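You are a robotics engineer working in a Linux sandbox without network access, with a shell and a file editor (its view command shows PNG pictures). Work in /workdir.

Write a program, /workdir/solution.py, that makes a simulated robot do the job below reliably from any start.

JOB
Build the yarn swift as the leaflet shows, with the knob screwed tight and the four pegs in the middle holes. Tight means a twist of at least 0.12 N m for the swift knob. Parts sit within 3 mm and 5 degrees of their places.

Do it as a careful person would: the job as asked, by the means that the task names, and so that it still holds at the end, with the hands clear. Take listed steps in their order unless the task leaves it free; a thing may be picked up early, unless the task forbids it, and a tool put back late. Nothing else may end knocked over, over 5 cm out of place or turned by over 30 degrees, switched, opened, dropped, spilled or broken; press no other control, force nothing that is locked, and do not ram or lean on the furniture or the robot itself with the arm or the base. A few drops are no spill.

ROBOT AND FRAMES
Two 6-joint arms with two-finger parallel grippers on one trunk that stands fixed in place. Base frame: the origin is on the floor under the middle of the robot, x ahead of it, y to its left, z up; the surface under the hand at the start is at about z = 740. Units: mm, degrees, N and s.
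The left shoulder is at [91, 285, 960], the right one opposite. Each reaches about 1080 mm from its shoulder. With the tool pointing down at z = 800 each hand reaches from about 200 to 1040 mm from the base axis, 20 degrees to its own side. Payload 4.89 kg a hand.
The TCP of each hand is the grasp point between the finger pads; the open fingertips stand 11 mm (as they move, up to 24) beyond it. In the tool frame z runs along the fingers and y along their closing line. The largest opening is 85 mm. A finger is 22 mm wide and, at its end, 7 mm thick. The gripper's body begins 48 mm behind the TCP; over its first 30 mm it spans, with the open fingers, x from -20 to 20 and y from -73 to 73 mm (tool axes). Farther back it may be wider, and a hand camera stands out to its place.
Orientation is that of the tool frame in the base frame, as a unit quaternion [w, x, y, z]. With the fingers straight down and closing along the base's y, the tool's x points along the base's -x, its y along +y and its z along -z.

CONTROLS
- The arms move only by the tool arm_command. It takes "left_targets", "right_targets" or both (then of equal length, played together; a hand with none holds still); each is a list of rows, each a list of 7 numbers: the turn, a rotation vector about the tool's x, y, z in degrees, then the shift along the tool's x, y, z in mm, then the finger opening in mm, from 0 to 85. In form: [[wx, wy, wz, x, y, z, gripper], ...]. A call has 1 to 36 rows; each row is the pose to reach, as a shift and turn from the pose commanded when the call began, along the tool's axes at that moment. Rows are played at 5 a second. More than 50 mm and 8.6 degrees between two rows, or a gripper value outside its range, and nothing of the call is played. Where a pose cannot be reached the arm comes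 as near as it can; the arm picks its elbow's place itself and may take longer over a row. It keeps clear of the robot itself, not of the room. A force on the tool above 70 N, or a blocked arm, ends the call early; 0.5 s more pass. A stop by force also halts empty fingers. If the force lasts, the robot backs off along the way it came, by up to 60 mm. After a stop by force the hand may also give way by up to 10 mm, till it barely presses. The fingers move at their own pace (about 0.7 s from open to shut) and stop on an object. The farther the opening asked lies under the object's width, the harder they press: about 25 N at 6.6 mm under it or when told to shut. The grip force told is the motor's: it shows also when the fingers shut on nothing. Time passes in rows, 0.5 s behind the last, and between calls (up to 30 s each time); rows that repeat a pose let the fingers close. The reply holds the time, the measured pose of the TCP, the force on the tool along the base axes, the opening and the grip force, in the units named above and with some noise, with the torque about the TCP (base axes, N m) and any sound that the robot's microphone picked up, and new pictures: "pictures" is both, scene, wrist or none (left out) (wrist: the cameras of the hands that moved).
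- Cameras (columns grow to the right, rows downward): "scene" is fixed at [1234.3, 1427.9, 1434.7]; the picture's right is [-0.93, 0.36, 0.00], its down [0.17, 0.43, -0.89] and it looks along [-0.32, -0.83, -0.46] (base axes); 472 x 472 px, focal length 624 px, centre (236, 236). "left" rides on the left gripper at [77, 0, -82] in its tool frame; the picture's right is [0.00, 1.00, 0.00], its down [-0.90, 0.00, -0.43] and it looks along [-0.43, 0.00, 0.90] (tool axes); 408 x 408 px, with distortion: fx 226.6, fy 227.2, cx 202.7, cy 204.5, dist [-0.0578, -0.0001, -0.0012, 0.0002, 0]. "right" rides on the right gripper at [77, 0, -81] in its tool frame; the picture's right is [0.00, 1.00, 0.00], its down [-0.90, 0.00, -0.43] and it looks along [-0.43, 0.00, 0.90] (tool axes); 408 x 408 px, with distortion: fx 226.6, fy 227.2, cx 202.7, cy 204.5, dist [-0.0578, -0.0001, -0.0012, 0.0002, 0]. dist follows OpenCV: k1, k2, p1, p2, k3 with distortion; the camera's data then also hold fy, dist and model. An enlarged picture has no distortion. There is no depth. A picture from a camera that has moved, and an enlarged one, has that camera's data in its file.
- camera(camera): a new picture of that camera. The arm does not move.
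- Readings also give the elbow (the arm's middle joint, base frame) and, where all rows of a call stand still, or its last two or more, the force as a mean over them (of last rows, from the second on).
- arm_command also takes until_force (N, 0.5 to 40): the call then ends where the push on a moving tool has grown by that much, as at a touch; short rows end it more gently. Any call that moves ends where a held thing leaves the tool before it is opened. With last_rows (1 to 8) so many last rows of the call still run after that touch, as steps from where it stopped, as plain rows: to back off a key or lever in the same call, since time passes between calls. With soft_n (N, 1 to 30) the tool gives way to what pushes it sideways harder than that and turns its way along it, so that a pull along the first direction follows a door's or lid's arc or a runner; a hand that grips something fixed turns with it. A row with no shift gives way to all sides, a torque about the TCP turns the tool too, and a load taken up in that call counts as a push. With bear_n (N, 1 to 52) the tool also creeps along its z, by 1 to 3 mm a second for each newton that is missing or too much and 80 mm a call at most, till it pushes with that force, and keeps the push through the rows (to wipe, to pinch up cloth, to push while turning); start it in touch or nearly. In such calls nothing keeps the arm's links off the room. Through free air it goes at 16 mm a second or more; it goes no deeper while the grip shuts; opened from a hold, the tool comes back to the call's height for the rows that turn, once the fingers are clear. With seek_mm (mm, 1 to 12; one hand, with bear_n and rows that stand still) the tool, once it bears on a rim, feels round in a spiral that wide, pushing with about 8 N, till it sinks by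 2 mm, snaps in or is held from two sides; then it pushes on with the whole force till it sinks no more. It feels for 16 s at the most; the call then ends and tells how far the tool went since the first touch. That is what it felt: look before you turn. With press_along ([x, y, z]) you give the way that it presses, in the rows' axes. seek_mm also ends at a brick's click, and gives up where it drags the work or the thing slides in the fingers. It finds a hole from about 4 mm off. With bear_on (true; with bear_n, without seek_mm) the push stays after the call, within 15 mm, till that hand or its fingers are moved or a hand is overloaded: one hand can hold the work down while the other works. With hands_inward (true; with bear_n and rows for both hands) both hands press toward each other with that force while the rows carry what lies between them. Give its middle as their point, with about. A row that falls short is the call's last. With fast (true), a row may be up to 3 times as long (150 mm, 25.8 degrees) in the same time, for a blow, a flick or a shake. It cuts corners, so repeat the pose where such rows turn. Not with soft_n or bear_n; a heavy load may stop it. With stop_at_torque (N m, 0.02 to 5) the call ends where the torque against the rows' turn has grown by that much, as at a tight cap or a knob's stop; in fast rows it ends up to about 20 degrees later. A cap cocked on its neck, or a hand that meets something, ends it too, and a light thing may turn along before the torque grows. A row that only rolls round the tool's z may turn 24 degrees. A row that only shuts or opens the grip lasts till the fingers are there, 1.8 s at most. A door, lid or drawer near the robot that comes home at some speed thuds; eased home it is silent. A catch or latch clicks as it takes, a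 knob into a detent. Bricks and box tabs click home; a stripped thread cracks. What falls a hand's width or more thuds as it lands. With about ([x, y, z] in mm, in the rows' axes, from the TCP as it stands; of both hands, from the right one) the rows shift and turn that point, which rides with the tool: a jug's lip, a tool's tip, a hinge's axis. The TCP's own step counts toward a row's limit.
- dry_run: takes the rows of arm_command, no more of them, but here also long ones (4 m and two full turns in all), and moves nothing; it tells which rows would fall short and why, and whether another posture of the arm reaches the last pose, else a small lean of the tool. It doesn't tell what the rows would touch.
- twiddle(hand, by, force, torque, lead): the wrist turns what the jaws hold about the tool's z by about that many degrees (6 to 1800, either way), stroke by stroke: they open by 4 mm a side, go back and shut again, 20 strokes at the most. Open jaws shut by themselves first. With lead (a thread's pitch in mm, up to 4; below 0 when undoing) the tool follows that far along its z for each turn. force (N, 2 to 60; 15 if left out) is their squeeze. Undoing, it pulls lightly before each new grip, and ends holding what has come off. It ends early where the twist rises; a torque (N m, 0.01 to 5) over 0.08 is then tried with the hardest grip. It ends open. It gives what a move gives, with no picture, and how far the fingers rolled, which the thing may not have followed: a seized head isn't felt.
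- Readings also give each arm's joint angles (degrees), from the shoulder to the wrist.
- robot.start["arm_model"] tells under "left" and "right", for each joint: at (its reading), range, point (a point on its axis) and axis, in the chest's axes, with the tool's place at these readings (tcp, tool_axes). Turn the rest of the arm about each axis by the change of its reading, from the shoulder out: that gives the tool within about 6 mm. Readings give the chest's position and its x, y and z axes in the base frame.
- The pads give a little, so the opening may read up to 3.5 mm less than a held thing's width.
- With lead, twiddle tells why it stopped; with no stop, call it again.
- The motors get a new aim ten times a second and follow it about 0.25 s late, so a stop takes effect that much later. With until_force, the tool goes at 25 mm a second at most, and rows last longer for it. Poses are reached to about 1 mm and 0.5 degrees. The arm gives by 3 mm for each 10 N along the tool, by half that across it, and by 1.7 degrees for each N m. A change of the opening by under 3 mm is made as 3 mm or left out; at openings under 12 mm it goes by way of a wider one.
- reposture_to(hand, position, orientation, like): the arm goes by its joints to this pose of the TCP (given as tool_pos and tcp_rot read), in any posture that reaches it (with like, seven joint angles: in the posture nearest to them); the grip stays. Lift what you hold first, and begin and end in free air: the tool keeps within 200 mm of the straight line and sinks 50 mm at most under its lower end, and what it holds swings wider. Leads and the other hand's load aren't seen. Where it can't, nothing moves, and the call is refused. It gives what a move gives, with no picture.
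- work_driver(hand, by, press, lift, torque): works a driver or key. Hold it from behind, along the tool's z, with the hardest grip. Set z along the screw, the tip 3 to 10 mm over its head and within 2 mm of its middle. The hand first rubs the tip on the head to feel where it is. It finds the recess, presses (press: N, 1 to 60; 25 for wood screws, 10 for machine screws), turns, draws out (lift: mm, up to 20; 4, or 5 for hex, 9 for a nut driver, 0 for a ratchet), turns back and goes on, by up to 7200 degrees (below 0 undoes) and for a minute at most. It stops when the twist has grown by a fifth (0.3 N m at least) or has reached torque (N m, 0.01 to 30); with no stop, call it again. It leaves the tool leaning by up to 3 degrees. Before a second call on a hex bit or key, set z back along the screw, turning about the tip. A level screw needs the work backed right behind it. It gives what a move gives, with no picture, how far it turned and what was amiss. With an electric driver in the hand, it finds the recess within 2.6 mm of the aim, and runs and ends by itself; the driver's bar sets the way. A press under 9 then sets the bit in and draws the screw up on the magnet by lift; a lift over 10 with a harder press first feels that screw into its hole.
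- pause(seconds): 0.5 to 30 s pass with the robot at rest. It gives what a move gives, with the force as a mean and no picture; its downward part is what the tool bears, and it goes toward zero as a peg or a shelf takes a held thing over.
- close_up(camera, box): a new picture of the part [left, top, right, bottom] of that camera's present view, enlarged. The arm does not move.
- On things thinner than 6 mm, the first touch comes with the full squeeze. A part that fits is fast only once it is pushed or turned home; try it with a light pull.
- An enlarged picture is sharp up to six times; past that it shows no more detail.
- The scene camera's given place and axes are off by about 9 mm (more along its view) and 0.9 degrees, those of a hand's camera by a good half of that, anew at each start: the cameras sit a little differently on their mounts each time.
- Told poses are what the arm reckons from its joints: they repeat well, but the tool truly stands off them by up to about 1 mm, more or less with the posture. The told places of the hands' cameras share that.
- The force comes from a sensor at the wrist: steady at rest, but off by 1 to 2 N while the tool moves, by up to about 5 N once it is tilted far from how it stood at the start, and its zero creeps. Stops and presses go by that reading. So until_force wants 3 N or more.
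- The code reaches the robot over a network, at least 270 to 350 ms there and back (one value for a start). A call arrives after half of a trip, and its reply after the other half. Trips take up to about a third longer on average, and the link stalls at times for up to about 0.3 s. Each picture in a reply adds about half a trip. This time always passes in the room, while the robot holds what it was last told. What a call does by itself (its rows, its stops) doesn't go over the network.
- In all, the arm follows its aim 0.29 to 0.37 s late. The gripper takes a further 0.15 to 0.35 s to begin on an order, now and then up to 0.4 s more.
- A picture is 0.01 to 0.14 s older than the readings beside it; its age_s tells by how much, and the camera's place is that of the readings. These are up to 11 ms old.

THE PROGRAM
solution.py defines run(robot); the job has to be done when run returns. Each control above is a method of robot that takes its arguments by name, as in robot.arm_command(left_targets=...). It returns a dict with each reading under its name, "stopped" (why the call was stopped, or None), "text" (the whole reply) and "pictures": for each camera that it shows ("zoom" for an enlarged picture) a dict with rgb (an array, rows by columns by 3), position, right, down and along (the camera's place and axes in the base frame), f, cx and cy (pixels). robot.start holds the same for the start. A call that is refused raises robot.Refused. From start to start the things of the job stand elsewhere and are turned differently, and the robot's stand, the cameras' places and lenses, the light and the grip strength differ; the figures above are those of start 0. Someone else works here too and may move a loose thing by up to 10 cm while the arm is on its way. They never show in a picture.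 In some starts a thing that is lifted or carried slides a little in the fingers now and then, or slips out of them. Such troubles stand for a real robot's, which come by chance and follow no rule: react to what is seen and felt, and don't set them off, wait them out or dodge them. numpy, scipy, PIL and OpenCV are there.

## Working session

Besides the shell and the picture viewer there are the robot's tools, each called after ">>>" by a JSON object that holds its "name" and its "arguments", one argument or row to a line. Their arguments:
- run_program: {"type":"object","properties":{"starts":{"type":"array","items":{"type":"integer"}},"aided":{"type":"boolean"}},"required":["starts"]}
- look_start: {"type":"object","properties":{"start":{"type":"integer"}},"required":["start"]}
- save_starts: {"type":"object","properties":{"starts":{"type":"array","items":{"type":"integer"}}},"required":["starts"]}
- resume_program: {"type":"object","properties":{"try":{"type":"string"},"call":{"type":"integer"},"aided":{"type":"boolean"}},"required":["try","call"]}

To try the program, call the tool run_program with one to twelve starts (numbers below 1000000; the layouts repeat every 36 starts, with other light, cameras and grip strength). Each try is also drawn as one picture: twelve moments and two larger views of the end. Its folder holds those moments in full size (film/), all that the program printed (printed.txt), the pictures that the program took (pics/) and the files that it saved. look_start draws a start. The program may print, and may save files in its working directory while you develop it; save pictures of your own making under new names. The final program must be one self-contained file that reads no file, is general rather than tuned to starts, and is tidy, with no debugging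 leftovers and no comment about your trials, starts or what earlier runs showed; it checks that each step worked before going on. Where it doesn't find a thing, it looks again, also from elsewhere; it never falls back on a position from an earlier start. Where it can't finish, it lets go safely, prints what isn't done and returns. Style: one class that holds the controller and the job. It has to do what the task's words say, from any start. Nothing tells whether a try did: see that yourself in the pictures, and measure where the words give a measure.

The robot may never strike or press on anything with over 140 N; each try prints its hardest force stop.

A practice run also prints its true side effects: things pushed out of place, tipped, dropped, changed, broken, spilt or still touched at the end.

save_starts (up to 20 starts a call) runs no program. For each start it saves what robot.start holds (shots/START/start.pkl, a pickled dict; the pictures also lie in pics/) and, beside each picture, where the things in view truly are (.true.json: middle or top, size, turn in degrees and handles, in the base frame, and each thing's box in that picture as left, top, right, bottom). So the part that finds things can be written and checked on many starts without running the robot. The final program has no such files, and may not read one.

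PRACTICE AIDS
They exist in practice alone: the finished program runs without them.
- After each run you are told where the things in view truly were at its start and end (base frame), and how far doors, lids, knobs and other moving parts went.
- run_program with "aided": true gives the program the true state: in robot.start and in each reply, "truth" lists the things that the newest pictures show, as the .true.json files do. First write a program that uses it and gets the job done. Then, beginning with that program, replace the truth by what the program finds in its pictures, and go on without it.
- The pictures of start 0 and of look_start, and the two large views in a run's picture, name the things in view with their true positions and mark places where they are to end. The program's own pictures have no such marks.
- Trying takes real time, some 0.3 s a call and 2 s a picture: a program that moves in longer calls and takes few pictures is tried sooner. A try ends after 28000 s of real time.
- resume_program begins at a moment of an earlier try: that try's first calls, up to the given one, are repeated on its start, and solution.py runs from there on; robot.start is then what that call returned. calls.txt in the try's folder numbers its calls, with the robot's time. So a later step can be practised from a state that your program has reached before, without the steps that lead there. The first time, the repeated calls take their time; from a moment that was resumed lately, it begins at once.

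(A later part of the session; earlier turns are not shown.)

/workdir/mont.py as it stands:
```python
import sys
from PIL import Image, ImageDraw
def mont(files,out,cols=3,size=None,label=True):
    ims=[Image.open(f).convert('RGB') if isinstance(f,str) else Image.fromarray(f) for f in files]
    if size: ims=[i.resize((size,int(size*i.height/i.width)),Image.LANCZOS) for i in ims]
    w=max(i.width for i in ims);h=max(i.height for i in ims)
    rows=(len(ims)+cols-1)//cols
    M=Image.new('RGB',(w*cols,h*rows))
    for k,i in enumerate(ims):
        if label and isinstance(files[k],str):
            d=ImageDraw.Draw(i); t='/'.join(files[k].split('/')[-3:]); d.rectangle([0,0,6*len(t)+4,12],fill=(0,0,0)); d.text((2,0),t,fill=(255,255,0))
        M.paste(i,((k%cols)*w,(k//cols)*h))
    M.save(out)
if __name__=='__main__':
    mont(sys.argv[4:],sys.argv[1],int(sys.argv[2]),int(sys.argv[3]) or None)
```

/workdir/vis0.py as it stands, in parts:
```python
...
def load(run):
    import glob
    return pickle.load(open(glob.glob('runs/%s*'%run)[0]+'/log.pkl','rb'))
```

>>> {"name": "run_program", "arguments": {
  "starts": [0,1,3,4,5,6,7,9,12,14,18,19],
  "aided": true
}}

```text
start 0: the program ran to its end; ended at 50 s after 33 calls; force stops 0; side effects: none; picture: runs/008_start0/film.png
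truly, at the start (base frame, mm): swift base middle [832.0, 268.0, 780.0], turned -156.0 degrees; nylon bush middle [548.0, 175.0, 767.0], turned -131.0 degrees; swift arm middle [1105.0, 527.0, 758.0], turned -60.0 degrees; swift arm middle [1047.0, 493.0, 758.0], turned -60.0 degrees; brass collar middle [505.0, 125.0, 764.0], turned -131.0 degrees; swift peg middle [606.0, 135.0, 810.0], turned -131.0 degrees; swift peg middle [610.0, 70.0, 810.0], turned -131.0 degrees; swift peg middle [546.0, 65.0, 810.0], turned -131.0 degrees; swift peg middle [550.0, 1.0, 810.0], turned -131.0 degrees; swift knob middle [466.0, 79.0, 771.0], turned -131.0 degrees; swift peg board middle [550.0, 92.0, 750.0], turned -131.0 degrees
truly, at the end (base frame, mm): swift base middle [832.0, 268.0, 780.0], turned -156.0 degrees; nylon bush middle [548.0, 175.0, 767.0], turned -131.0 degrees; swift arm middle [1105.0, 527.0, 758.0], turned -60.0 degrees; swift arm middle [1047.0, 493.0, 758.0], turned -60.0 degrees; brass collar middle [505.0, 125.0, 764.0], turned -131.0 degrees; swift peg middle [606.0, 135.0, 810.0], turned -131.0 degrees; swift peg middle [610.0, 70.0, 810.0], turned -131.0 degrees; swift peg middle [546.0, 65.0, 810.0], turned -131.0 degrees; swift peg middle [550.0, 1.0, 810.0], turned -131.0 degrees; swift knob middle [466.0, 79.0, 771.0], turned -131.0 degrees; swift peg board middle [550.0, 92.0, 750.0], turned -131.0 degrees; mold base middle [566.0, -71.0, 597.0], turned -135.0 degrees
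 t 2.8 p [605.6, 407.3, 996.6] F [-1.2, -0.5, 0.1] T [0.06, -0.15, -0.01] gap 85.2 0.0 stop None
 t 7.5 p [519.9, 199.9, 1040.3] F [-1.1, 1.6, -0.3] T [-0.21, -0.13, -0.05] gap 85.2 0.1 stop None
 t 10.7 p [740.5, 359.6, 1039.8] F [-1.5, -0.2, -0.4] T [0.01, -0.22, 0.05] gap 85.2 0.0 stop None
 t 13.8 p [899.4, 560.4, 1040.7] F [-1.9, -0.8, 0.2] T [0.1, -0.24, 0.09] gap 85.2 0.1 stop None
 t 16.4 p [968.9, 575.7, 877.5] F [-1.8, 0.1, -0.3] T [-0.04, -0.22, 0.07] gap 85.2 0.1 stop None
 t 19.8 p [833.2, 267.1, 871.0] F [-1.4, 0.6, 0.0] T [-0.07, -0.15, -0.01] gap 85.2 0.0 stop None
 t 24.2 p [811.7, 288.5, 940.3] F [0.0, -0.6, -0.3] T [0.09, -0.03, -0.04] gap 85.2 0.0 stop None
 t 28.8 p [831.8, 267.8, 859.6] F [-0.5, -0.4, -0.2] T [0.07, -0.04, 0.0] gap 85.2 0.1 stop None
 t 32.9 p [792.2, 297.4, 900.2] F [-0.9, -0.6, -0.7] T [0.09, -0.14, -0.01] gap 85.2 0.0 stop None
 t 37.6 p [771.5, 267.6, 930.1] F [-1.1, -0.1, -0.7] T [0.0, -0.16, -0.07] gap 85.2 0.1 stop None
 t 41.4 p [505.2, 124.7, 930.7] F [0.2, 0.3, -0.2] T [-0.02, 0.04, -0.01] gap 85.2 0.1 stop None
 t 45.6 p [550.5, 92.0, 929.8] F [-2.1, 0.4, -0.4] T [-0.09, -0.28, 0.02] gap 85.2 0.0 stop None
 t 49.8 p [550.0, 92.0, 930.0] F [-0.8, -0.2, -0.4] T [0.04, -0.11, -0.02] gap 85.2 0.0 stop None

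start 1: the program ran to its end; ended at 52 s after 33 calls; force stops 0; side effects: none; picture: runs/008_start1/film.png
truly, at the start (base frame, mm): swift base middle [869.0, 260.0, 780.0], turned -145.0 degrees; nylon bush middle [565.0, 165.0, 767.0], turned -131.0 degrees; swift arm middle [1114.0, 479.0, 758.0], turned -49.0 degrees; swift arm middle [1062.0, 435.0, 758.0], turned -49.0 degrees; brass collar middle [522.0, 115.0, 764.0], turned -131.0 degrees; swift peg middle [623.0, 124.0, 810.0], turned -131.0 degrees; swift peg middle [626.0, 60.0, 810.0], turned -131.0 degrees; swift peg middle [562.0, 54.0, 810.0], turned -131.0 degrees; swift peg middle [566.0, -10.0, 810.0], turned -131.0 degrees; swift knob middle [482.0, 70.0, 771.0], turned -131.0 degrees; swift peg board middle [566.0, 82.0, 750.0], turned -131.0 degrees
truly, at the end (base frame, mm): swift base middle [869.0, 260.0, 780.0], turned -145.0 degrees; nylon bush middle [565.0, 165.0, 767.0], turned -131.0 degrees; swift arm middle [1114.0, 479.0, 758.0], turned -49.0 degrees; swift arm middle [1062.0, 435.0, 758.0], turned -49.0 degrees; brass collar middle [522.0, 115.0, 764.0], turned -131.0 degrees; swift peg middle [623.0, 124.0, 810.0], turned -131.0 degrees; swift peg middle [626.0, 60.0, 810.0], turned -131.0 degrees; swift peg middle [562.0, 54.0, 810.0], turned -131.0 degrees; swift peg middle [566.0, -10.0, 810.0], turned -131.0 degrees; swift knob middle [482.0, 70.0, 771.0], turned -131.0 degrees; swift peg board middle [566.0, 82.0, 750.0], turned -131.0 degrees; mold base middle [566.0, -71.0, 597.0], turned -135.0 degrees; yarn swift leaflet middle [981.0, -10.0, 873.0], turned -146.0 degrees
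 t 2.8 p [532.4, 370.6, 1081.4] F [0.6, 0.2, 0.8] T [-0.03, 0.08, 0.0] gap 85.1 0.0 stop None
 t 7.6 p [520.5, 200.3, 1040.1] F [-1.4, 2.1, -0.9] T [-0.32, -0.18, -0.03] gap 85.1 0.1 stop None
 t 10.9 p [739.4, 360.5, 1039.8] F [-1.8, 0.7, -0.6] T [-0.12, -0.23, 0.05] gap 85.1 0.1 stop None
 t 14.1 p [898.9, 560.3, 1040.0] F [-0.9, 1.0, -0.6] T [-0.17, -0.09, -0.02] gap 85.1 0.1 stop None
 t 17.0 p [971.2, 500.9, 878.1] F [-1.6, 2.6, -0.8] T [-0.34, -0.2, -0.11] gap 85.1 0.1 stop None
 t 20.2 p [869.3, 259.8, 870.2] F [-1.8, 2.3, -0.7] T [-0.3, -0.21, -0.08] gap 85.1 0.1 stop None
 t 24.7 p [849.1, 280.3, 940.7] F [-0.4, 0.0, 0.1] T [-0.01, -0.05, -0.01] gap 85.1 0.0 stop None
 t 29.4 p [869.3, 260.0, 859.8] F [-0.7, 0.0, 0.3] T [0.0, -0.11, 0.0] gap 85.1 0.1 stop None
 t 33.8 p [828.7, 289.4, 900.0] F [0.2, -0.1, -0.1] T [0.02, 0.02, 0.0] gap 85.1 0.0 stop None
 t 38.7 p [809.4, 260.8, 930.0] F [-1.0, 1.2, 0.1] T [-0.14, -0.12, -0.07] gap 85.1 0.0 stop None
 t 42.8 p [521.3, 115.0, 930.9] F [-0.3, -0.1, 0.3] T [0.04, -0.04, -0.01] gap 85.1 0.0 stop None
 t 47.1 p [566.1, 81.9, 929.4] F [-1.0, 1.4, -1.0] T [-0.22, -0.15, -0.03] gap 85.1 0.1 stop None
 t 51.4 p [566.1, 81.9, 930.8] F [-0.4, 0.1, -0.3] T [-0.01, -0.06, -0.01] gap 85.1 0.1 stop None

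start 3: the program ran to its end; ended at 50 s after 33 calls; force stops 0; side effects: none; picture: runs/008_start3/film.png
truly, at the start (base frame, mm): swift base middle [840.0, 234.0, 780.0], turned -113.0 degrees; nylon bush middle [623.0, 170.0, 767.0], turned -148.0 degrees; swift arm middle [1113.0, 487.0, 758.0], turned -53.0 degrees; swift arm middle [1059.0, 446.0, 758.0], turned -53.0 degrees; brass collar middle [567.0, 135.0, 764.0], turned -148.0 degrees; swift peg middle [666.0, 114.0, 810.0], turned -148.0 degrees; swift peg middle [651.0, 52.0, 810.0], turned -148.0 degrees; swift peg middle [588.0, 65.0, 810.0], turned -148.0 degrees; swift peg middle [573.0, 3.0, 810.0], turned -148.0 degrees; swift knob middle [516.0, 103.0, 771.0], turned -148.0 degrees; swift peg board middle [599.0, 90.0, 750.0], turned -148.0 degrees
truly, at the end (base frame, mm): swift base middle [840.0, 234.0, 780.0], turned -113.0 degrees; nylon bush middle [623.0, 170.0, 767.0], turned -148.0 degrees; swift arm middle [1113.0, 487.0, 758.0], turned -53.0 degrees; swift arm middle [1059.0, 446.0, 758.0], turned -53.0 degrees; brass collar middle [567.0, 135.0, 764.0], turned -148.0 degrees; swift peg middle [666.0, 114.0, 810.0], turned -148.0 degrees; swift peg middle [651.0, 52.0, 810.0], turned -148.0 degrees; swift peg middle [588.0, 65.0, 810.0], turned -148.0 degrees; swift peg middle [573.0, 3.0, 810.0], turned -148.0 degrees; swift knob middle [516.0, 103.0, 771.0], turned -148.0 degrees; swift peg board middle [599.0, 90.0, 750.0], turned -148.0 degrees; lantern base middle [714.0, 64.0, 545.0], turned -135.0 degrees; mold base middle [566.0, -71.0, 597.0], turned -135.0 degrees
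 t 2.4 p [481.5, 423.0, 1072.7] F [-0.3, -0.1, -0.8] T [0.01, -0.04, 0.02] gap 85.3 0.0 stop None
 t 7.2 p [519.8, 200.5, 1040.4] F [0.8, 0.7, -1.2] T [-0.14, 0.04, -0.06] gap 85.3 0.1 stop None
 t 10.4 p [740.6, 359.6, 1039.8] F [1.6, -0.1, -1.5] T [-0.05, 0.14, -0.07] gap 85.3 0.1 stop None
 t 13.4 p [900.5, 560.1, 1040.2] F [0.8, -0.2, -1.3] T [-0.04, 0.03, -0.03] gap 85.3 0.1 stop None
 t 16.2 p [971.7, 517.3, 878.1] F [1.4, -0.3, -0.2] T [0.04, 0.16, -0.05] gap 85.3 0.1 stop None
 t 19.5 p [840.7, 233.8, 868.9] F [1.6, -0.5, -1.0] T [0.04, 0.14, -0.03] gap 85.3 0.0 stop None
 t 23.8 p [820.0, 253.7, 940.4] F [0.3, -0.4, -0.4] T [0.04, 0.04, 0.01] gap 85.3 0.1 stop None
 t 28.1 p [840.5, 234.6, 860.0] F [0.6, 0.2, -0.3] T [-0.02, 0.08, 0.01] gap 85.3 0.1 stop None
 t 32.2 p [800.2, 263.4, 900.2] F [0.3, -0.1, -0.6] T [0.0, 0.04, 0.01] gap 85.3 0.0 stop None
 t 36.9 p [779.7, 233.9, 929.5] F [0.7, 0.9, -0.5] T [-0.08, 0.09, -0.06] gap 85.3 0.0 stop None
 t 41.2 p [567.5, 134.7, 929.7] F [0.7, -0.3, -0.8] T [0.05, 0.11, 0.01] gap 85.3 0.1 stop None
 t 45.3 p [599.4, 90.0, 929.6] F [1.2, -0.2, -1.3] T [-0.04, 0.12, -0.04] gap 85.3 0.0 stop None
 t 49.6 p [598.8, 90.0, 930.0] F [-0.1, -0.4, -0.4] T [0.06, -0.01, 0.01] gap 85.3 0.0 stop None

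start 4: the program ran to its end; ended at 54 s after 33 calls; force stops 0; side effects: none; picture: runs/008_start4/film.png
truly, at the start (base frame, mm): swift base middle [833.0, 256.0, 780.0], turned -124.0 degrees; nylon bush middle [581.0, 199.0, 767.0], turned -145.0 degrees; swift arm middle [1109.0, 540.0, 758.0], turned -36.0 degrees; swift arm middle [1069.0, 485.0, 758.0], turned -36.0 degrees; brass collar middle [527.0, 161.0, 764.0], turned -145.0 degrees; swift peg middle [627.0, 146.0, 810.0], turned -145.0 degrees; swift peg middle [616.0, 82.0, 810.0], turned -145.0 degrees; swift peg middle [552.0, 93.0, 810.0], turned -145.0 degrees; swift peg middle [541.0, 29.0, 810.0], turned -145.0 degrees; swift knob middle [478.0, 126.0, 771.0], turned -145.0 degrees; swift peg board middle [562.0, 118.0, 750.0], turned -145.0 degrees
truly, at the end (base frame, mm): swift base middle [833.0, 256.0, 780.0], turned -124.0 degrees; nylon bush middle [581.0, 199.0, 767.0], turned -145.0 degrees; swift arm middle [1109.0, 540.0, 758.0], turned -36.0 degrees; swift arm middle [1069.0, 485.0, 758.0], turned -36.0 degrees; brass collar middle [527.0, 161.0, 764.0], turned -145.0 degrees; swift peg middle [627.0, 146.0, 810.0], turned -145.0 degrees; swift peg middle [616.0, 82.0, 810.0], turned -145.0 degrees; swift peg middle [552.0, 93.0, 810.0], turned -145.0 degrees; swift peg middle [541.0, 29.0, 810.0], turned -145.0 degrees; swift knob middle [478.0, 126.0, 771.0], turned -145.0 degrees; swift peg board middle [562.0, 118.0, 750.0], turned -145.0 degrees; mold base middle [566.0, -71.0, 597.0], turned -135.0 degrees
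 t 2.7 p [546.1, 411.4, 1012.6] F [-0.7, -0.8, 0.0] T [0.12, -0.1, 0.0] gap 85.1 0.0 stop None
 t 7.6 p [519.7, 200.0, 1040.3] F [-0.4, -0.6, -0.4] T [0.04, -0.06, 0.03] gap 85.1 0.0 stop None
 t 11.0 p [739.4, 361.2, 1040.5] F [-0.4, -1.6, -0.5] T [0.18, -0.08, 0.07] gap 85.1 0.1 stop None
 t 14.3 p [900.0, 559.4, 1040.0] F [-0.9, -1.5, -0.9] T [0.15, -0.15, 0.09] gap 85.1 0.1 stop None
 t 17.1 p [964.8, 528.2, 878.2] F [-0.9, -2.4, -1.3] T [0.22, -0.21, 0.22] gap 85.1 0.0 stop None
 t 20.6 p [833.4, 255.6, 869.8] F [-0.7, -1.6, -1.3] T [0.15, -0.16, 0.12] gap 85.1 0.0 stop None
 t 25.1 p [812.7, 276.3, 940.4] F [0.2, -0.6, -0.5] T [0.09, 0.05, 0.01] gap 85.1 0.1 stop None
 t 30.1 p [833.7, 256.6, 859.6] F [-0.7, -0.6, 0.5] T [0.1, -0.08, 0.03] gap 85.1 0.1 stop None
 t 34.5 p [793.2, 286.5, 900.5] F [-0.2, -1.0, -0.1] T [0.15, -0.01, 0.01] gap 85.1 0.1 stop None
 t 39.5 p [772.5, 255.9, 929.5] F [-0.1, -1.9, -0.8] T [0.26, -0.05, 0.11] gap 85.1 0.1 stop None
 t 44.4 p [526.8, 161.4, 930.5] F [-0.4, -0.8, 0.5] T [0.12, -0.04, 0.02] gap 85.1 0.0 stop None
 t 49.1 p [561.7, 117.7, 930.1] F [-0.4, -1.2, -1.1] T [0.09, -0.08, 0.05] gap 85.1 0.1 stop None
 t 53.6 p [562.1, 118.0, 929.1] F [-0.1, -0.8, 0.3] T [0.12, 0.01, 0.01] gap 85.1 0.1 stop None

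start 5: the program ran to its end; ended at 49 s after 33 calls; force stops 0; side effects: none; picture: runs/008_start5/film.png
truly, at the start (base frame, mm): swift base middle [909.0, 347.0, 780.0], turned -142.0 degrees; nylon bush middle [613.0, 223.0, 767.0], turned -137.0 degrees; swift arm middle [1095.0, 545.0, 758.0], turned -43.0 degrees; swift arm middle [1049.0, 495.0, 758.0], turned -43.0 degrees; brass collar middle [565.0, 178.0, 764.0], turned -137.0 degrees; swift peg middle [666.0, 177.0, 810.0], turned -137.0 degrees; swift peg middle [663.0, 113.0, 810.0], turned -137.0 degrees; swift peg middle [599.0, 114.0, 810.0], turned -137.0 degrees; swift peg middle [596.0, 50.0, 810.0], turned -137.0 degrees; swift knob middle [521.0, 137.0, 771.0], turned -137.0 degrees; swift peg board middle [605.0, 141.0, 750.0], turned -137.0 degrees
truly, at the end (base frame, mm): swift base middle [909.0, 347.0, 780.0], turned -142.0 degrees; nylon bush middle [613.0, 223.0, 767.0], turned -137.0 degrees; swift arm middle [1095.0, 545.0, 758.0], turned -43.0 degrees; swift arm middle [1049.0, 495.0, 758.0], turned -43.0 degrees; brass collar middle [565.0, 178.0, 764.0], turned -137.0 degrees; swift peg middle [666.0, 177.0, 810.0], turned -137.0 degrees; swift peg middle [663.0, 113.0, 810.0], turned -137.0 degrees; swift peg middle [599.0, 114.0, 810.0], turned -137.0 degrees; swift peg middle [596.0, 50.0, 810.0], turned -137.0 degrees; swift knob middle [521.0, 137.0, 771.0], turned -137.0 degrees; swift peg board middle [605.0, 141.0, 750.0], turned -137.0 degrees; mold base middle [566.0, 0.0, 597.0], turned -135.0 degrees; yarn swift leaflet middle [1004.0, 38.0, 873.0], turned -127.0 degrees
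 t 3.1 p [480.1, 419.2, 1046.6] F [0.5, -0.2, -0.2] T [0.03, 0.03, 0.0] gap 85.0 0.1 stop None
 t 7.8 p [519.7, 199.7, 1040.5] F [0.7, -0.2, 0.7] T [0.06, 0.12, -0.04] gap 85.0 0.2 stop None
 t 10.9 p [740.5, 360.4, 1038.5] F [0.6, 0.0, -0.1] T [0.0, 0.06, -0.07] gap 85.0 0.0 stop None
 t 13.8 p [900.1, 559.6, 1041.1] F [0.4, -0.3, -0.4] T [0.03, 0.04, -0.03] gap 85.0 0.1 stop None
 t 16.3 p [950.7, 551.9, 878.3] F [0.6, 0.1, -0.3] T [0.0, 0.03, -0.04] gap 85.0 0.1 stop None
 t 19.1 p [908.0, 347.3, 870.4] F [0.2, -0.3, -0.1] T [0.03, 0.01, -0.01] gap 85.0 0.1 stop None
 t 23.2 p [889.7, 367.1, 939.7] F [-0.2, -0.3, -0.9] T [0.07, -0.04, 0.01] gap 85.0 0.0 stop None
 t 27.7 p [908.6, 346.9, 860.0] F [0.0, -0.2, -0.2] T [0.03, -0.01, 0.03] gap 85.0 0.0 stop None
 t 31.7 p [869.0, 376.6, 899.6] F [0.2, -0.6, -0.5] T [0.08, -0.01, 0.01] gap 85.0 0.1 stop None
 t 36.3 p [848.7, 347.8, 930.3] F [0.1, -0.1, -1.1] T [0.05, -0.09, -0.01] gap 85.0 0.1 stop None
 t 40.2 p [565.3, 177.6, 930.0] F [0.1, 0.1, -0.3] T [0.0, 0.02, 0.0] gap 85.0 0.0 stop None
 t 44.1 p [605.2, 141.2, 930.1] F [0.1, -0.3, 1.0] T [0.09, 0.05, -0.03] gap 85.0 0.1 stop None
 t 48.2 p [604.5, 140.9, 930.2] F [-0.2, -0.4, -0.1] T [0.07, -0.04, -0.01] gap 85.0 0.1 stop None

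start 6: the program ran to its end; ended at 54 s after 33 calls; force stops 0; side effects: none; picture: runs/008_start6/film.png
truly, at the start (base frame, mm): swift base middle [899.0, 272.0, 780.0], turned -104.0 degrees; nylon bush middle [557.0, 155.0, 767.0], turned -131.0 degrees; swift arm middle [1074.0, 489.0, 758.0], turned -54.0 degrees; swift arm middle [1019.0, 449.0, 758.0], turned -54.0 degrees; brass collar middle [514.0, 106.0, 764.0], turned -131.0 degrees; swift peg middle [615.0, 114.0, 810.0], turned -131.0 degrees; swift peg middle [618.0, 50.0, 810.0], turned -131.0 degrees; swift peg middle [554.0, 45.0, 810.0], turned -131.0 degrees; swift peg middle [557.0, -19.0, 810.0], turned -131.0 degrees; swift knob middle [474.0, 61.0, 771.0], turned -131.0 degrees; swift peg board middle [558.0, 72.0, 750.0], turned -131.0 degrees; yarn swift leaflet middle [991.0, -7.0, 873.0], turned -133.0 degrees
truly, at the end (base frame, mm): swift base middle [899.0, 272.0, 780.0], turned -104.0 degrees; nylon bush middle [557.0, 155.0, 767.0], turned -131.0 degrees; swift arm middle [1074.0, 489.0, 758.0], turned -54.0 degrees; swift arm middle [1019.0, 449.0, 758.0], turned -54.0 degrees; brass collar middle [514.0, 106.0, 764.0], turned -131.0 degrees; swift peg middle [615.0, 114.0, 810.0], turned -131.0 degrees; swift peg middle [618.0, 50.0, 810.0], turned -131.0 degrees; swift peg middle [554.0, 45.0, 810.0], turned -131.0 degrees; swift peg middle [557.0, -19.0, 810.0], turned -131.0 degrees; swift knob middle [474.0, 61.0, 771.0], turned -131.0 degrees; swift peg board middle [558.0, 72.0, 750.0], turned -131.0 degrees; mold base middle [566.0, -71.0, 597.0], turned -135.0 degrees; yarn swift leaflet middle [991.0, -7.0, 873.0], turned -133.0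 degrees
 t 3.1 p [659.0, 425.3, 1056.7] F [0.1, -0.4, 0.1] T [0.07, 0.01, -0.02] gap 85.2 0.1 stop None
 t 7.9 p [519.4, 200.0, 1039.7] F [0.2, -0.3, -1.7] T [0.0, -0.05, -0.01] gap 85.2 0.2 stop None
 t 11.4 p [740.8, 360.7, 1039.0] F [-0.5, -1.3, -2.3] T [0.07, -0.17, 0.06] gap 85.2 0.1 stop None
 t 14.7 p [899.6, 559.7, 1041.2] F [-0.8, -0.8, -1.9] T [0.01, -0.22, 0.05] gap 85.2 0.1 stop None
 t 17.5 p [933.5, 522.3, 877.8] F [-1.2, -1.0, -1.9] T [0.04, -0.28, 0.12] gap 85.2 0.0 stop None
 t 20.8 p [899.7, 272.7, 870.4] F [-1.1, -0.1, -2.4] T [-0.06, -0.29, 0.03] gap 85.2 0.0 stop None
 t 25.3 p [879.2, 292.0, 940.2] F [0.0, -0.9, -1.0] T [0.11, 0.0, -0.03] gap 85.2 0.0 stop None
 t 30.1 p [899.6, 272.2, 859.3] F [-0.4, -0.2, -0.9] T [0.03, -0.07, 0.02] gap 85.2 0.0 stop None
 t 34.6 p [858.7, 301.7, 900.0] F [-0.3, -0.7, -0.9] T [0.1, -0.06, -0.04] gap 85.2 0.0 stop None
 t 39.6 p [839.1, 272.1, 930.0] F [-0.3, 0.1, -1.4] T [-0.02, -0.12, -0.03] gap 85.2 0.1 stop None
 t 44.1 p [513.6, 105.8, 930.7] F [0.2, -0.7, 0.5] T [0.09, 0.02, -0.01] gap 85.2 0.1 stop None
 t 48.5 p [558.1, 71.7, 930.3] F [-1.6, -0.1, -2.2] T [-0.06, -0.35, 0.07] gap 85.2 0.0 stop None
 t 53.0 p [558.0, 72.2, 929.5] F [0.1, -0.7, 0.0] T [0.1, 0.01, -0.04] gap 85.2 0.1 stop None

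start 7: the program ran to its end; ended at 53 s after 33 calls; force stops 0; side effects: none; picture: runs/008_start7/film.png
truly, at the start (base frame, mm): swift base middle [830.0, 288.0, 780.0], turned -133.0 degrees; nylon bush middle [653.0, 166.0, 767.0], turned -168.0 degrees; swift arm middle [1059.0, 493.0, 758.0], turned -54.0 degrees; swift arm middle [1004.0, 453.0, 758.0], turned -54.0 degrees; brass collar middle [589.0, 153.0, 764.0], turned -168.0 degrees; swift peg middle [675.0, 99.0, 810.0], turned -168.0 degrees; swift peg middle [639.0, 46.0, 810.0], turned -168.0 degrees; swift peg middle [585.0, 80.0, 810.0], turned -168.0 degrees; swift peg middle [549.0, 27.0, 810.0], turned -168.0 degrees; swift knob middle [530.0, 140.0, 771.0], turned -168.0 degrees; swift peg board middle [604.0, 100.0, 750.0], turned -168.0 degrees
truly, at the end (base frame, mm): swift base middle [830.0, 288.0, 780.0], turned -133.0 degrees; nylon bush middle [653.0, 166.0, 767.0], turned -168.0 degrees; swift arm middle [1059.0, 493.0, 758.0], turned -54.0 degrees; swift arm middle [1004.0, 453.0, 758.0], turned -54.0 degrees; brass collar middle [589.0, 153.0, 764.0], turned -168.0 degrees; swift peg middle [675.0, 99.0, 810.0], turned -168.0 degrees; swift peg middle [639.0, 46.0, 810.0], turned -168.0 degrees; swift peg middle [585.0, 80.0, 810.0], turned -168.0 degrees; swift peg middle [549.0, 27.0, 810.0], turned -168.0 degrees; swift knob middle [530.0, 140.0, 771.0], turned -168.0 degrees; swift peg board middle [604.0, 100.0, 750.0], turned -168.0 degrees; mold base middle [566.0, -71.0, 597.0], turned -135.0 degrees
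 t 2.7 p [600.5, 526.4, 989.2] F [0.0, 0.5, 0.7] T [-0.08, 0.0, -0.01] gap 85.2 0.0 stop None
 t 7.5 p [519.8, 200.2, 1040.0] F [1.4, 0.1, 0.1] T [-0.01, 0.22, -0.1] gap 85.2 0.1 stop None
 t 10.8 p [740.8, 360.0, 1040.5] F [1.4, -0.4, 0.3] T [0.07, 0.21, -0.08] gap 85.2 0.1 stop None
 t 14.2 p [899.1, 560.1, 1040.2] F [1.1, 0.0, 0.6] T [0.02, 0.19, -0.07] gap 85.2 0.0 stop None
 t 17.0 p [919.2, 527.4, 878.2] F [1.1, -0.8, 0.5] T [0.12, 0.19, -0.02] gap 85.2 0.0 stop None
 t 20.1 p [829.3, 287.7, 870.4] F [1.1, -0.6, 0.6] T [0.09, 0.22, -0.04] gap 85.2 0.0 stop None
 t 24.7 p [811.0, 308.4, 939.8] F [0.5, 0.0, 0.4] T [-0.01, 0.09, 0.0] gap 85.2 0.0 stop None
 t 29.2 p [828.7, 288.2, 859.8] F [0.0, -0.5, 0.9] T [0.06, 0.0, 0.01] gap 85.2 0.1 stop None
 t 33.5 p [790.3, 318.1, 900.2] F [0.1, -1.0, -0.4] T [0.15, 0.02, -0.01] gap 85.2 0.0 stop None
 t 38.4 p [770.1, 287.4, 930.0] F [0.8, -1.9, 1.3] T [0.24, 0.17, 0.09] gap 85.2 0.0 stop None
 t 43.4 p [588.5, 154.7, 929.8] F [0.6, -0.5, -0.1] T [0.08, 0.1, -0.01] gap 85.2 0.1 stop None
 t 47.7 p [604.0, 99.6, 929.9] F [1.3, 0.7, -0.8] T [-0.14, 0.2, -0.11] gap 85.2 0.0 stop None
 t 52.1 p [603.6, 100.1, 929.9] F [-0.2, 0.1, 0.2] T [0.0, -0.04, -0.01] gap 85.2 0.0 stop None

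start 9: the program ran to its end; ended at 50 s after 33 calls; force stops 0; side effects: none; picture: runs/008_start9/film.png
truly, at the start (base frame, mm): swift base middle [814.0, 444.0, 780.0], turned -143.0 degrees; nylon bush middle [513.0, 290.0, 767.0], turned -139.0 degrees; swift arm middle [1019.0, 611.0, 758.0], turned -59.0 degrees; swift arm middle [961.0, 575.0, 758.0], turned -59.0 degrees; brass collar middle [463.0, 248.0, 764.0], turned -139.0 degrees; swift peg middle [564.0, 242.0, 810.0], turned -139.0 degrees; swift peg middle [558.0, 178.0, 810.0], turned -139.0 degrees; swift peg middle [494.0, 182.0, 810.0], turned -139.0 degrees; swift peg middle [489.0, 118.0, 810.0], turned -139.0 degrees; swift knob middle [418.0, 209.0, 771.0], turned -139.0 degrees; swift peg board middle [502.0, 208.0, 750.0], turned -139.0 degrees
truly, at the end (base frame, mm): swift base middle [814.0, 444.0, 780.0], turned -143.0 degrees; nylon bush middle [513.0, 290.0, 767.0], turned -139.0 degrees; swift arm middle [1019.0, 611.0, 758.0], turned -59.0 degrees; swift arm middle [961.0, 575.0, 758.0], turned -59.0 degrees; brass collar middle [463.0, 248.0, 764.0], turned -139.0 degrees; swift peg middle [564.0, 242.0, 810.0], turned -139.0 degrees; swift peg middle [558.0, 178.0, 810.0], turned -139.0 degrees; swift peg middle [494.0, 182.0, 810.0], turned -139.0 degrees; swift peg middle [489.0, 118.0, 810.0], turned -139.0 degrees; swift knob middle [418.0, 209.0, 771.0], turned -139.0 degrees; swift peg board middle [502.0, 208.0, 750.0], turned -139.0 degrees; mold base middle [495.0, 71.0, 597.0], turned -135.0 degrees
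 t 3.0 p [398.5, 531.6, 1018.0] F [0.4, -0.5, -0.4] T [0.07, 0.05, 0.01] gap 85.2 0.0 stop None
 t 7.8 p [519.6, 200.0, 1040.2] F [0.4, 0.6, -0.3] T [-0.15, -0.01, -0.02] gap 85.2 0.0 stop None
 t 11.1 p [740.4, 360.2, 1040.3] F [0.2, -0.2, 0.3] T [0.01, 0.02, 0.02] gap 85.2 0.0 stop None
 t 14.1 p [899.5, 559.7, 1039.8] F [0.0, 0.0, -0.4] T [-0.06, -0.06, 0.02] gap 85.2 0.1 stop None
 t 16.9 p [881.4, 656.3, 878.2] F [0.2, 0.5, 0.3] T [-0.08, 0.02, 0.0] gap 85.2 0.1 stop None
 t 19.7 p [813.8, 444.1, 869.4] F [0.2, 0.6, 0.2] T [-0.11, 0.0, -0.01] gap 85.2 0.1 stop None
 t 24.0 p [794.9, 463.2, 940.0] F [0.2, -0.2, -0.6] T [0.03, 0.01, -0.01] gap 85.2 0.0 stop None
 t 28.4 p [812.9, 444.8, 860.3] F [-0.3, 0.1, -0.2] T [-0.01, -0.06, 0.01] gap 85.2 0.0 stop None
 t 32.5 p [774.7, 474.0, 899.2] F [-0.1, -0.5, -0.4] T [0.07, -0.04, -0.01] gap 85.2 0.0 stop None
 t 37.2 p [753.3, 443.6, 930.2] F [0.1, -0.2, -0.1] T [0.01, -0.01, 0.03] gap 85.2 0.0 stop None
 t 41.3 p [463.6, 247.7, 931.2] F [0.2, 0.0, -0.4] T [0.0, 0.03, 0.01] gap 85.2 0.0 stop None
 t 45.3 p [502.3, 208.1, 929.7] F [0.2, 0.6, 0.0] T [-0.14, -0.01, -0.02] gap 85.2 0.0 stop None
 t 49.5 p [501.5, 207.8, 930.1] F [0.2, -0.1, -0.4] T [0.03, 0.02, 0.01] gap 85.2 0.0 stop None

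start 12: the program ran to its end; ended at 49 s after 33 calls; force stops 0; side effects: none; picture: runs/008_start12/film.png
truly, at the start (base frame, mm): swift base middle [821.0, 422.0, 780.0], turned -115.0 degrees; nylon bush middle [456.0, 314.0, 767.0], turned -121.0 degrees; swift arm middle [1014.0, 625.0, 758.0], turned -45.0 degrees; swift arm middle [966.0, 577.0, 758.0], turned -45.0 degrees; brass collar middle [422.0, 257.0, 764.0], turned -121.0 degrees; swift peg middle [520.0, 284.0, 810.0], turned -121.0 degrees; swift peg middle [535.0, 222.0, 810.0], turned -121.0 degrees; swift peg middle [472.0, 205.0, 810.0], turned -121.0 degrees; swift peg middle [487.0, 142.0, 810.0], turned -121.0 degrees; swift knob middle [391.0, 206.0, 771.0], turned -121.0 degrees; swift peg board middle [471.0, 233.0, 750.0], turned -121.0 degrees
truly, at the end (base frame, mm): swift base middle [821.0, 422.0, 780.0], turned -115.0 degrees; nylon bush middle [456.0, 314.0, 767.0], turned -121.0 degrees; swift arm middle [1014.0, 625.0, 758.0], turned -45.0 degrees; swift arm middle [966.0, 577.0, 758.0], turned -45.0 degrees; brass collar middle [422.0, 257.0, 764.0], turned -121.0 degrees; swift peg middle [520.0, 284.0, 810.0], turned -121.0 degrees; swift peg middle [535.0, 222.0, 810.0], turned -121.0 degrees; swift peg middle [472.0, 205.0, 810.0], turned -121.0 degrees; swift peg middle [487.0, 142.0, 810.0], turned -121.0 degrees; swift knob middle [391.0, 206.0, 771.0], turned -121.0 degrees; swift peg board middle [471.0, 233.0, 750.0], turned -121.0 degrees; mold base middle [495.0, 71.0, 597.0], turned -135.0 degrees; lantern base middle [643.0, 205.0, 545.0], turned -135.0 degrees
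 t 3.3 p [494.7, 549.9, 1069.5] F [0.0, -0.4, 0.4] T [0.06, 0.01, 0.0] gap 85.2 0.1 stop None
 t 8.0 p [519.7, 199.6, 1039.9] F [-1.1, -0.2, 0.6] T [0.08, -0.11, 0.06] gap 85.2 0.2 stop None
 t 11.1 p [740.4, 360.6, 1040.6] F [-1.4, -0.6, 0.6] T [0.13, -0.15, 0.08] gap 85.2 0.0 stop None
 t 14.2 p [899.0, 560.3, 1040.8] F [-1.1, -0.9, 0.3] T [0.15, -0.12, 0.08] gap 85.2 0.0 stop None
 t 16.9 p [870.0, 635.8, 878.1] F [-1.2, -0.7, 1.3] T [0.17, -0.08, 0.11] gap 85.2 0.2 stop None
 t 19.6 p [820.6, 421.8, 869.7] F [-1.3, -0.7, 1.4] T [0.17, -0.09, 0.11] gap 85.2 0.1 stop None
 t 23.7 p [801.2, 442.6, 940.2] F [0.1, -0.6, 0.3] T [0.09, 0.01, 0.0] gap 85.2 0.0 stop None
 t 28.1 p [820.5, 421.5, 859.8] F [-0.6, -0.1, 0.6] T [0.02, -0.08, 0.0] gap 85.2 0.1 stop None
 t 32.0 p [781.8, 452.0, 900.3] F [0.2, -0.2, 0.2] T [0.04, 0.02, -0.01] gap 85.2 0.0 stop None
 t 36.6 p [760.8, 421.9, 929.9] F [-0.9, -0.8, 0.5] T [0.12, -0.11, 0.05] gap 85.2 0.0 stop None
 t 40.5 p [422.0, 256.4, 930.6] F [0.4, -0.5, 0.3] T [0.09, 0.05, 0.0] gap 85.2 0.2 stop None
 t 44.3 p [471.4, 232.6, 930.0] F [-1.1, -0.1, 0.7] T [0.07, -0.12, 0.05] gap 85.2 0.0 stop None
 t 48.4 p [470.5, 232.8, 930.3] F [-0.3, 0.0, 0.1] T [0.0, -0.04, 0.0] gap 85.2 0.1 stop None

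start 14: the program ran to its end; ended at 52 s after 33 calls; force stops 0; side effects: none; picture: runs/008_start14/film.png
truly, at the start (base frame, mm): swift base middle [824.0, 282.0, 780.0], turned -159.0 degrees; nylon bush middle [592.0, 174.0, 767.0], turned -154.0 degrees; swift arm middle [1076.0, 493.0, 758.0], turned -39.0 degrees; swift arm middle [1033.0, 440.0, 758.0], turned -39.0 degrees; brass collar middle [532.0, 145.0, 764.0], turned -154.0 degrees; swift peg middle [629.0, 114.0, 810.0], turned -154.0 degrees; swift peg middle [607.0, 54.0, 810.0], turned -154.0 degrees; swift peg middle [546.0, 74.0, 810.0], turned -154.0 degrees; swift peg middle [524.0, 13.0, 810.0], turned -154.0 degrees; swift knob middle [478.0, 119.0, 771.0], turned -154.0 degrees; swift peg board middle [560.0, 98.0, 750.0], turned -154.0 degrees
truly, at the end (base frame, mm): swift base middle [824.0, 282.0, 780.0], turned -159.0 degrees; nylon bush middle [592.0, 174.0, 767.0], turned -154.0 degrees; swift arm middle [1076.0, 493.0, 758.0], turned -39.0 degrees; swift arm middle [1033.0, 440.0, 758.0], turned -39.0 degrees; brass collar middle [532.0, 145.0, 764.0], turned -154.0 degrees; swift peg middle [629.0, 114.0, 810.0], turned -154.0 degrees; swift peg middle [607.0, 54.0, 810.0], turned -154.0 degrees; swift peg middle [546.0, 74.0, 810.0], turned -154.0 degrees; swift peg middle [524.0, 13.0, 810.0], turned -154.0 degrees; swift knob middle [478.0, 119.0, 771.0], turned -154.0 degrees; swift peg board middle [560.0, 98.0, 750.0], turned -154.0 degrees; mold base middle [566.0, -71.0, 597.0], turned -135.0 degrees
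 t 2.7 p [637.9, 477.0, 1031.7] F [0.4, 0.4, 0.1] T [-0.05, 0.05, -0.01] gap 85.2 0.0 stop None
 t 7.5 p [520.1, 200.6, 1039.4] F [1.5, -1.8, -0.3] T [0.25, 0.17, 0.02] gap 85.2 0.1 stop None
 t 10.9 p [739.8, 360.5, 1040.6] F [1.4, -1.6, -0.6] T [0.21, 0.16, 0.03] gap 85.2 0.0 stop None
 t 14.0 p [899.2, 560.4, 1041.2] F [0.6, -2.1, -0.9] T [0.25, 0.02, 0.07] gap 85.2 0.0 stop None
 t 17.0 p [932.0, 487.9, 878.9] F [1.4, -1.8, -1.2] T [0.22, 0.09, 0.11] gap 85.2 0.1 stop None
 t 20.1 p [823.8, 282.2, 870.3] F [1.4, -1.9, -0.8] T [0.24, 0.13, 0.1] gap 85.2 0.0 stop None
 t 24.5 p [803.8, 302.5, 939.7] F [0.3, -0.1, -0.3] T [0.02, 0.05, 0.0] gap 85.2 0.1 stop None
 t 29.2 p [824.1, 282.5, 860.1] F [0.0, 0.1, 0.2] T [-0.02, -0.01, -0.01] gap 85.2 0.0 stop None
 t 33.4 p [783.9, 311.8, 899.7] F [0.5, -0.4, -0.3] T [0.05, 0.08, -0.01] gap 85.2 0.1 stop None
 t 38.2 p [763.9, 281.8, 930.2] F [1.3, 0.4, -1.5] T [0.0, 0.11, 0.01] gap 85.2 0.1 stop None
 t 43.0 p [532.2, 145.0, 930.6] F [0.6, 0.1, -0.2] T [-0.02, 0.1, -0.01] gap 85.2 0.0 stop None
 t 47.4 p [560.4, 98.1, 930.5] F [1.0, -2.5, -0.4] T [0.31, 0.12, 0.03] gap 85.2 0.0 stop None
 t 51.7 p [559.2, 97.9, 929.8] F [0.1, 0.2, -0.2] T [-0.02, 0.02, -0.01] gap 85.2 0.0 stop None

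start 18: the program ran to its end; ended at 54 s after 33 calls; force stops 0; side effects: none; picture: runs/008_start18/film.png
truly, at the start (base frame, mm): swift base middle [847.0, 239.0, 780.0], turned -122.0 degrees; nylon bush middle [653.0, 141.0, 767.0], turned -167.0 degrees; swift arm middle [1089.0, 501.0, 758.0], turned -37.0 degrees; swift arm middle [1049.0, 447.0, 758.0], turned -37.0 degrees; brass collar middle [589.0, 126.0, 764.0], turned -167.0 degrees; swift peg middle [676.0, 75.0, 810.0], turned -167.0 degrees; swift peg middle [641.0, 20.0, 810.0], turned -167.0 degrees; swift peg middle [586.0, 54.0, 810.0], turned -167.0 degrees; swift peg middle [551.0, -1.0, 810.0], turned -167.0 degrees; swift knob middle [530.0, 113.0, 771.0], turned -167.0 degrees; swift peg board middle [605.0, 74.0, 750.0], turned -167.0 degrees
truly, at the end (base frame, mm): swift base middle [847.0, 239.0, 780.0], turned -122.0 degrees; nylon bush middle [653.0, 141.0, 767.0], turned -167.0 degrees; swift arm middle [1089.0, 501.0, 758.0], turned -37.0 degrees; swift arm middle [1049.0, 447.0, 758.0], turned -37.0 degrees; brass collar middle [589.0, 126.0, 764.0], turned -167.0 degrees; swift peg middle [676.0, 75.0, 810.0], turned -167.0 degrees; swift peg middle [641.0, 20.0, 810.0], turned -167.0 degrees; swift peg middle [586.0, 54.0, 810.0], turned -167.0 degrees; swift peg middle [551.0, -1.0, 810.0], turned -167.0 degrees; swift knob middle [530.0, 113.0, 771.0], turned -167.0 degrees; swift peg board middle [605.0, 74.0, 750.0], turned -167.0 degrees; mold base middle [566.0, -71.0, 597.0], turned -135.0 degrees
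 t 3.0 p [647.4, 402.8, 1045.6] F [-0.2, 0.2, 0.0] T [-0.02, -0.03, 0.02] gap 85.3 0.0 stop None
 t 7.8 p [519.3, 200.1, 1040.5] F [0.2, 0.3, -0.6] T [-0.1, -0.02, -0.01] gap 85.3 0.1 stop None
 t 11.1 p [740.7, 360.3, 1039.0] F [0.0, -0.1, -0.6] T [-0.04, -0.05, 0.01] gap 85.3 0.1 stop None
 t 14.3 p [899.0, 560.6, 1039.6] F [-0.2, 0.0, -0.8] T [-0.07, -0.1, 0.01] gap 85.3 0.0 stop None
 t 17.3 p [945.3, 491.8, 877.8] F [0.1, -0.2, -0.6] T [-0.03, -0.06, 0.03] gap 85.3 0.0 stop None
 t 20.6 p [847.6, 238.6, 869.5] F [0.3, -0.4, -1.1] T [-0.01, -0.05, 0.01] gap 85.3 0.0 stop None
 t 25.1 p [826.4, 258.8, 939.3] F [0.0, 0.3, -0.2] T [-0.04, -0.02, 0.01] gap 85.3 0.0 stop None
 t 29.9 p [847.3, 240.0, 860.3] F [0.2, 0.4, 0.3] T [-0.05, 0.02, 0.03] gap 85.3 0.1 stop None
 t 34.2 p [807.2, 268.9, 900.1] F [0.3, 0.0, -0.7] T [0.0, 0.02, 0.01] gap 85.3 0.0 stop None
 t 39.1 p [786.7, 239.4, 930.1] F [0.1, -0.4, -1.3] T [0.05, -0.07, 0.02] gap 85.3 0.1 stop None
 t 44.2 p [588.3, 125.9, 930.3] F [0.3, 0.5, -0.2] T [-0.06, 0.03, 0.01] gap 85.3 0.0 stop None
 t 48.6 p [605.3, 74.0, 930.5] F [0.0, 0.2, -0.4] T [-0.08, -0.05, 0.01] gap 85.3 0.1 stop None
 t 53.0 p [605.4, 73.9, 929.6] F [0.3, 0.2, -0.2] T [-0.03, 0.02, 0.01] gap 85.3 0.1 stop None

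start 19: the program ran to its end; ended at 52 s after 33 calls; force stops 0; side effects: none; picture: runs/008_start19/film.png
truly, at the start (base frame, mm): swift base middle [884.0, 261.0, 780.0], turned -105.0 degrees; nylon bush middle [597.0, 142.0, 767.0], turned -137.0 degrees; swift arm middle [1067.0, 505.0, 758.0], turned -53.0 degrees; swift arm middle [1013.0, 464.0, 758.0], turned -53.0 degrees; brass collar middle [549.0, 97.0, 764.0], turned -137.0 degrees; swift peg middle [650.0, 96.0, 810.0], turned -137.0 degrees; swift peg middle [648.0, 32.0, 810.0], turned -137.0 degrees; swift peg middle [583.0, 33.0, 810.0], turned -137.0 degrees; swift peg middle [581.0, -31.0, 810.0], turned -137.0 degrees; swift knob middle [506.0, 56.0, 771.0], turned -137.0 degrees; swift peg board middle [590.0, 60.0, 750.0], turned -137.0 degrees
truly, at the end (base frame, mm): swift base middle [884.0, 261.0, 780.0], turned -105.0 degrees; nylon bush middle [597.0, 142.0, 767.0], turned -137.0 degrees; swift arm middle [1067.0, 505.0, 758.0], turned -53.0 degrees; swift arm middle [1013.0, 464.0, 758.0], turned -53.0 degrees; brass collar middle [549.0, 97.0, 764.0], turned -137.0 degrees; swift peg middle [650.0, 96.0, 810.0], turned -137.0 degrees; swift peg middle [648.0, 32.0, 810.0], turned -137.0 degrees; swift peg middle [583.0, 33.0, 810.0], turned -137.0 degrees; swift peg middle [581.0, -31.0, 810.0], turned -137.0 degrees; swift knob middle [506.0, 56.0, 771.0], turned -137.0 degrees; swift peg board middle [590.0, 60.0, 750.0], turned -137.0 degrees; mold base middle [566.0, -71.0, 597.0], turned -135.0 degrees
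 t 2.6 p [541.0, 395.6, 1064.4] F [0.3, 0.6, 0.0] T [-0.09, 0.04, -0.02] gap 85.3 0.0 stop None
 t 7.3 p [519.8, 199.8, 1040.2] F [0.6, -0.1, 1.1] T [0.07, 0.1, -0.01] gap 85.3 0.0 stop None
 t 10.6 p [739.2, 361.4, 1040.4] F [0.3, -0.5, 1.1] T [0.11, 0.09, 0.02] gap 85.3 0.0 stop None
 t 13.7 p [899.9, 559.6, 1039.3] F [0.3, -0.3, 1.5] T [0.11, 0.08, 0.01] gap 85.3 0.1 stop None
 t 16.4 p [925.9, 536.1, 878.2] F [0.3, -0.5, 0.8] T [0.13, 0.06, 0.03] gap 85.3 0.1 stop None
 t 19.7 p [884.2, 261.3, 870.8] F [0.8, 0.0, 0.9] T [0.06, 0.14, -0.02] gap 85.3 0.1 stop None
 t 24.1 p [863.5, 280.5, 939.6] F [0.2, -0.2, 0.2] T [0.02, 0.02, -0.02] gap 85.3 0.0 stop None
 t 28.9 p [884.2, 261.2, 860.1] F [0.4, 0.3, -0.1] T [-0.05, 0.05, 0.0] gap 85.3 0.0 stop None
 t 33.1 p [844.1, 291.2, 900.6] F [0.0, -0.1, -0.2] T [0.02, -0.02, 0.0] gap 85.3 0.1 stop None
 t 38.0 p [824.3, 260.3, 930.1] F [0.7, 0.9, -0.5] T [-0.08, 0.06, -0.03] gap 85.3 0.0 stop None
 t 42.2 p [548.8, 96.9, 930.1] F [0.4, 0.5, 0.1] T [-0.06, 0.06, 0.0] gap 85.3 0.0 stop None
 t 46.7 p [590.9, 60.4, 928.8] F [0.7, 0.3, 0.6] T [-0.01, 0.08, -0.03] gap 85.3 0.1 stop None
 t 51.2 p [589.7, 60.0, 930.4] F [0.3, 0.4, 0.4] T [-0.05, 0.03, 0.0] gap 85.3 0.1 stop None
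```

```bash
cd /workdir; python3 - <<'EOF'
from vis0 import *
from mont import mont
S=[0,1,3,4,5,6,7,9,12,14,18,19]
ims=[]
for s in S:
    L=pickle.load(open(f'runs/008_start{s}/log.pkl','rb'))
    ims+=[cv2.resize(L[i]['pic']['rgb'],(260,260),interpolation=cv2.INTER_AREA) for i in (1,3,6)]
mont(ims,'tmp/a.png',6)
EOF
```

```text
(no output)
```

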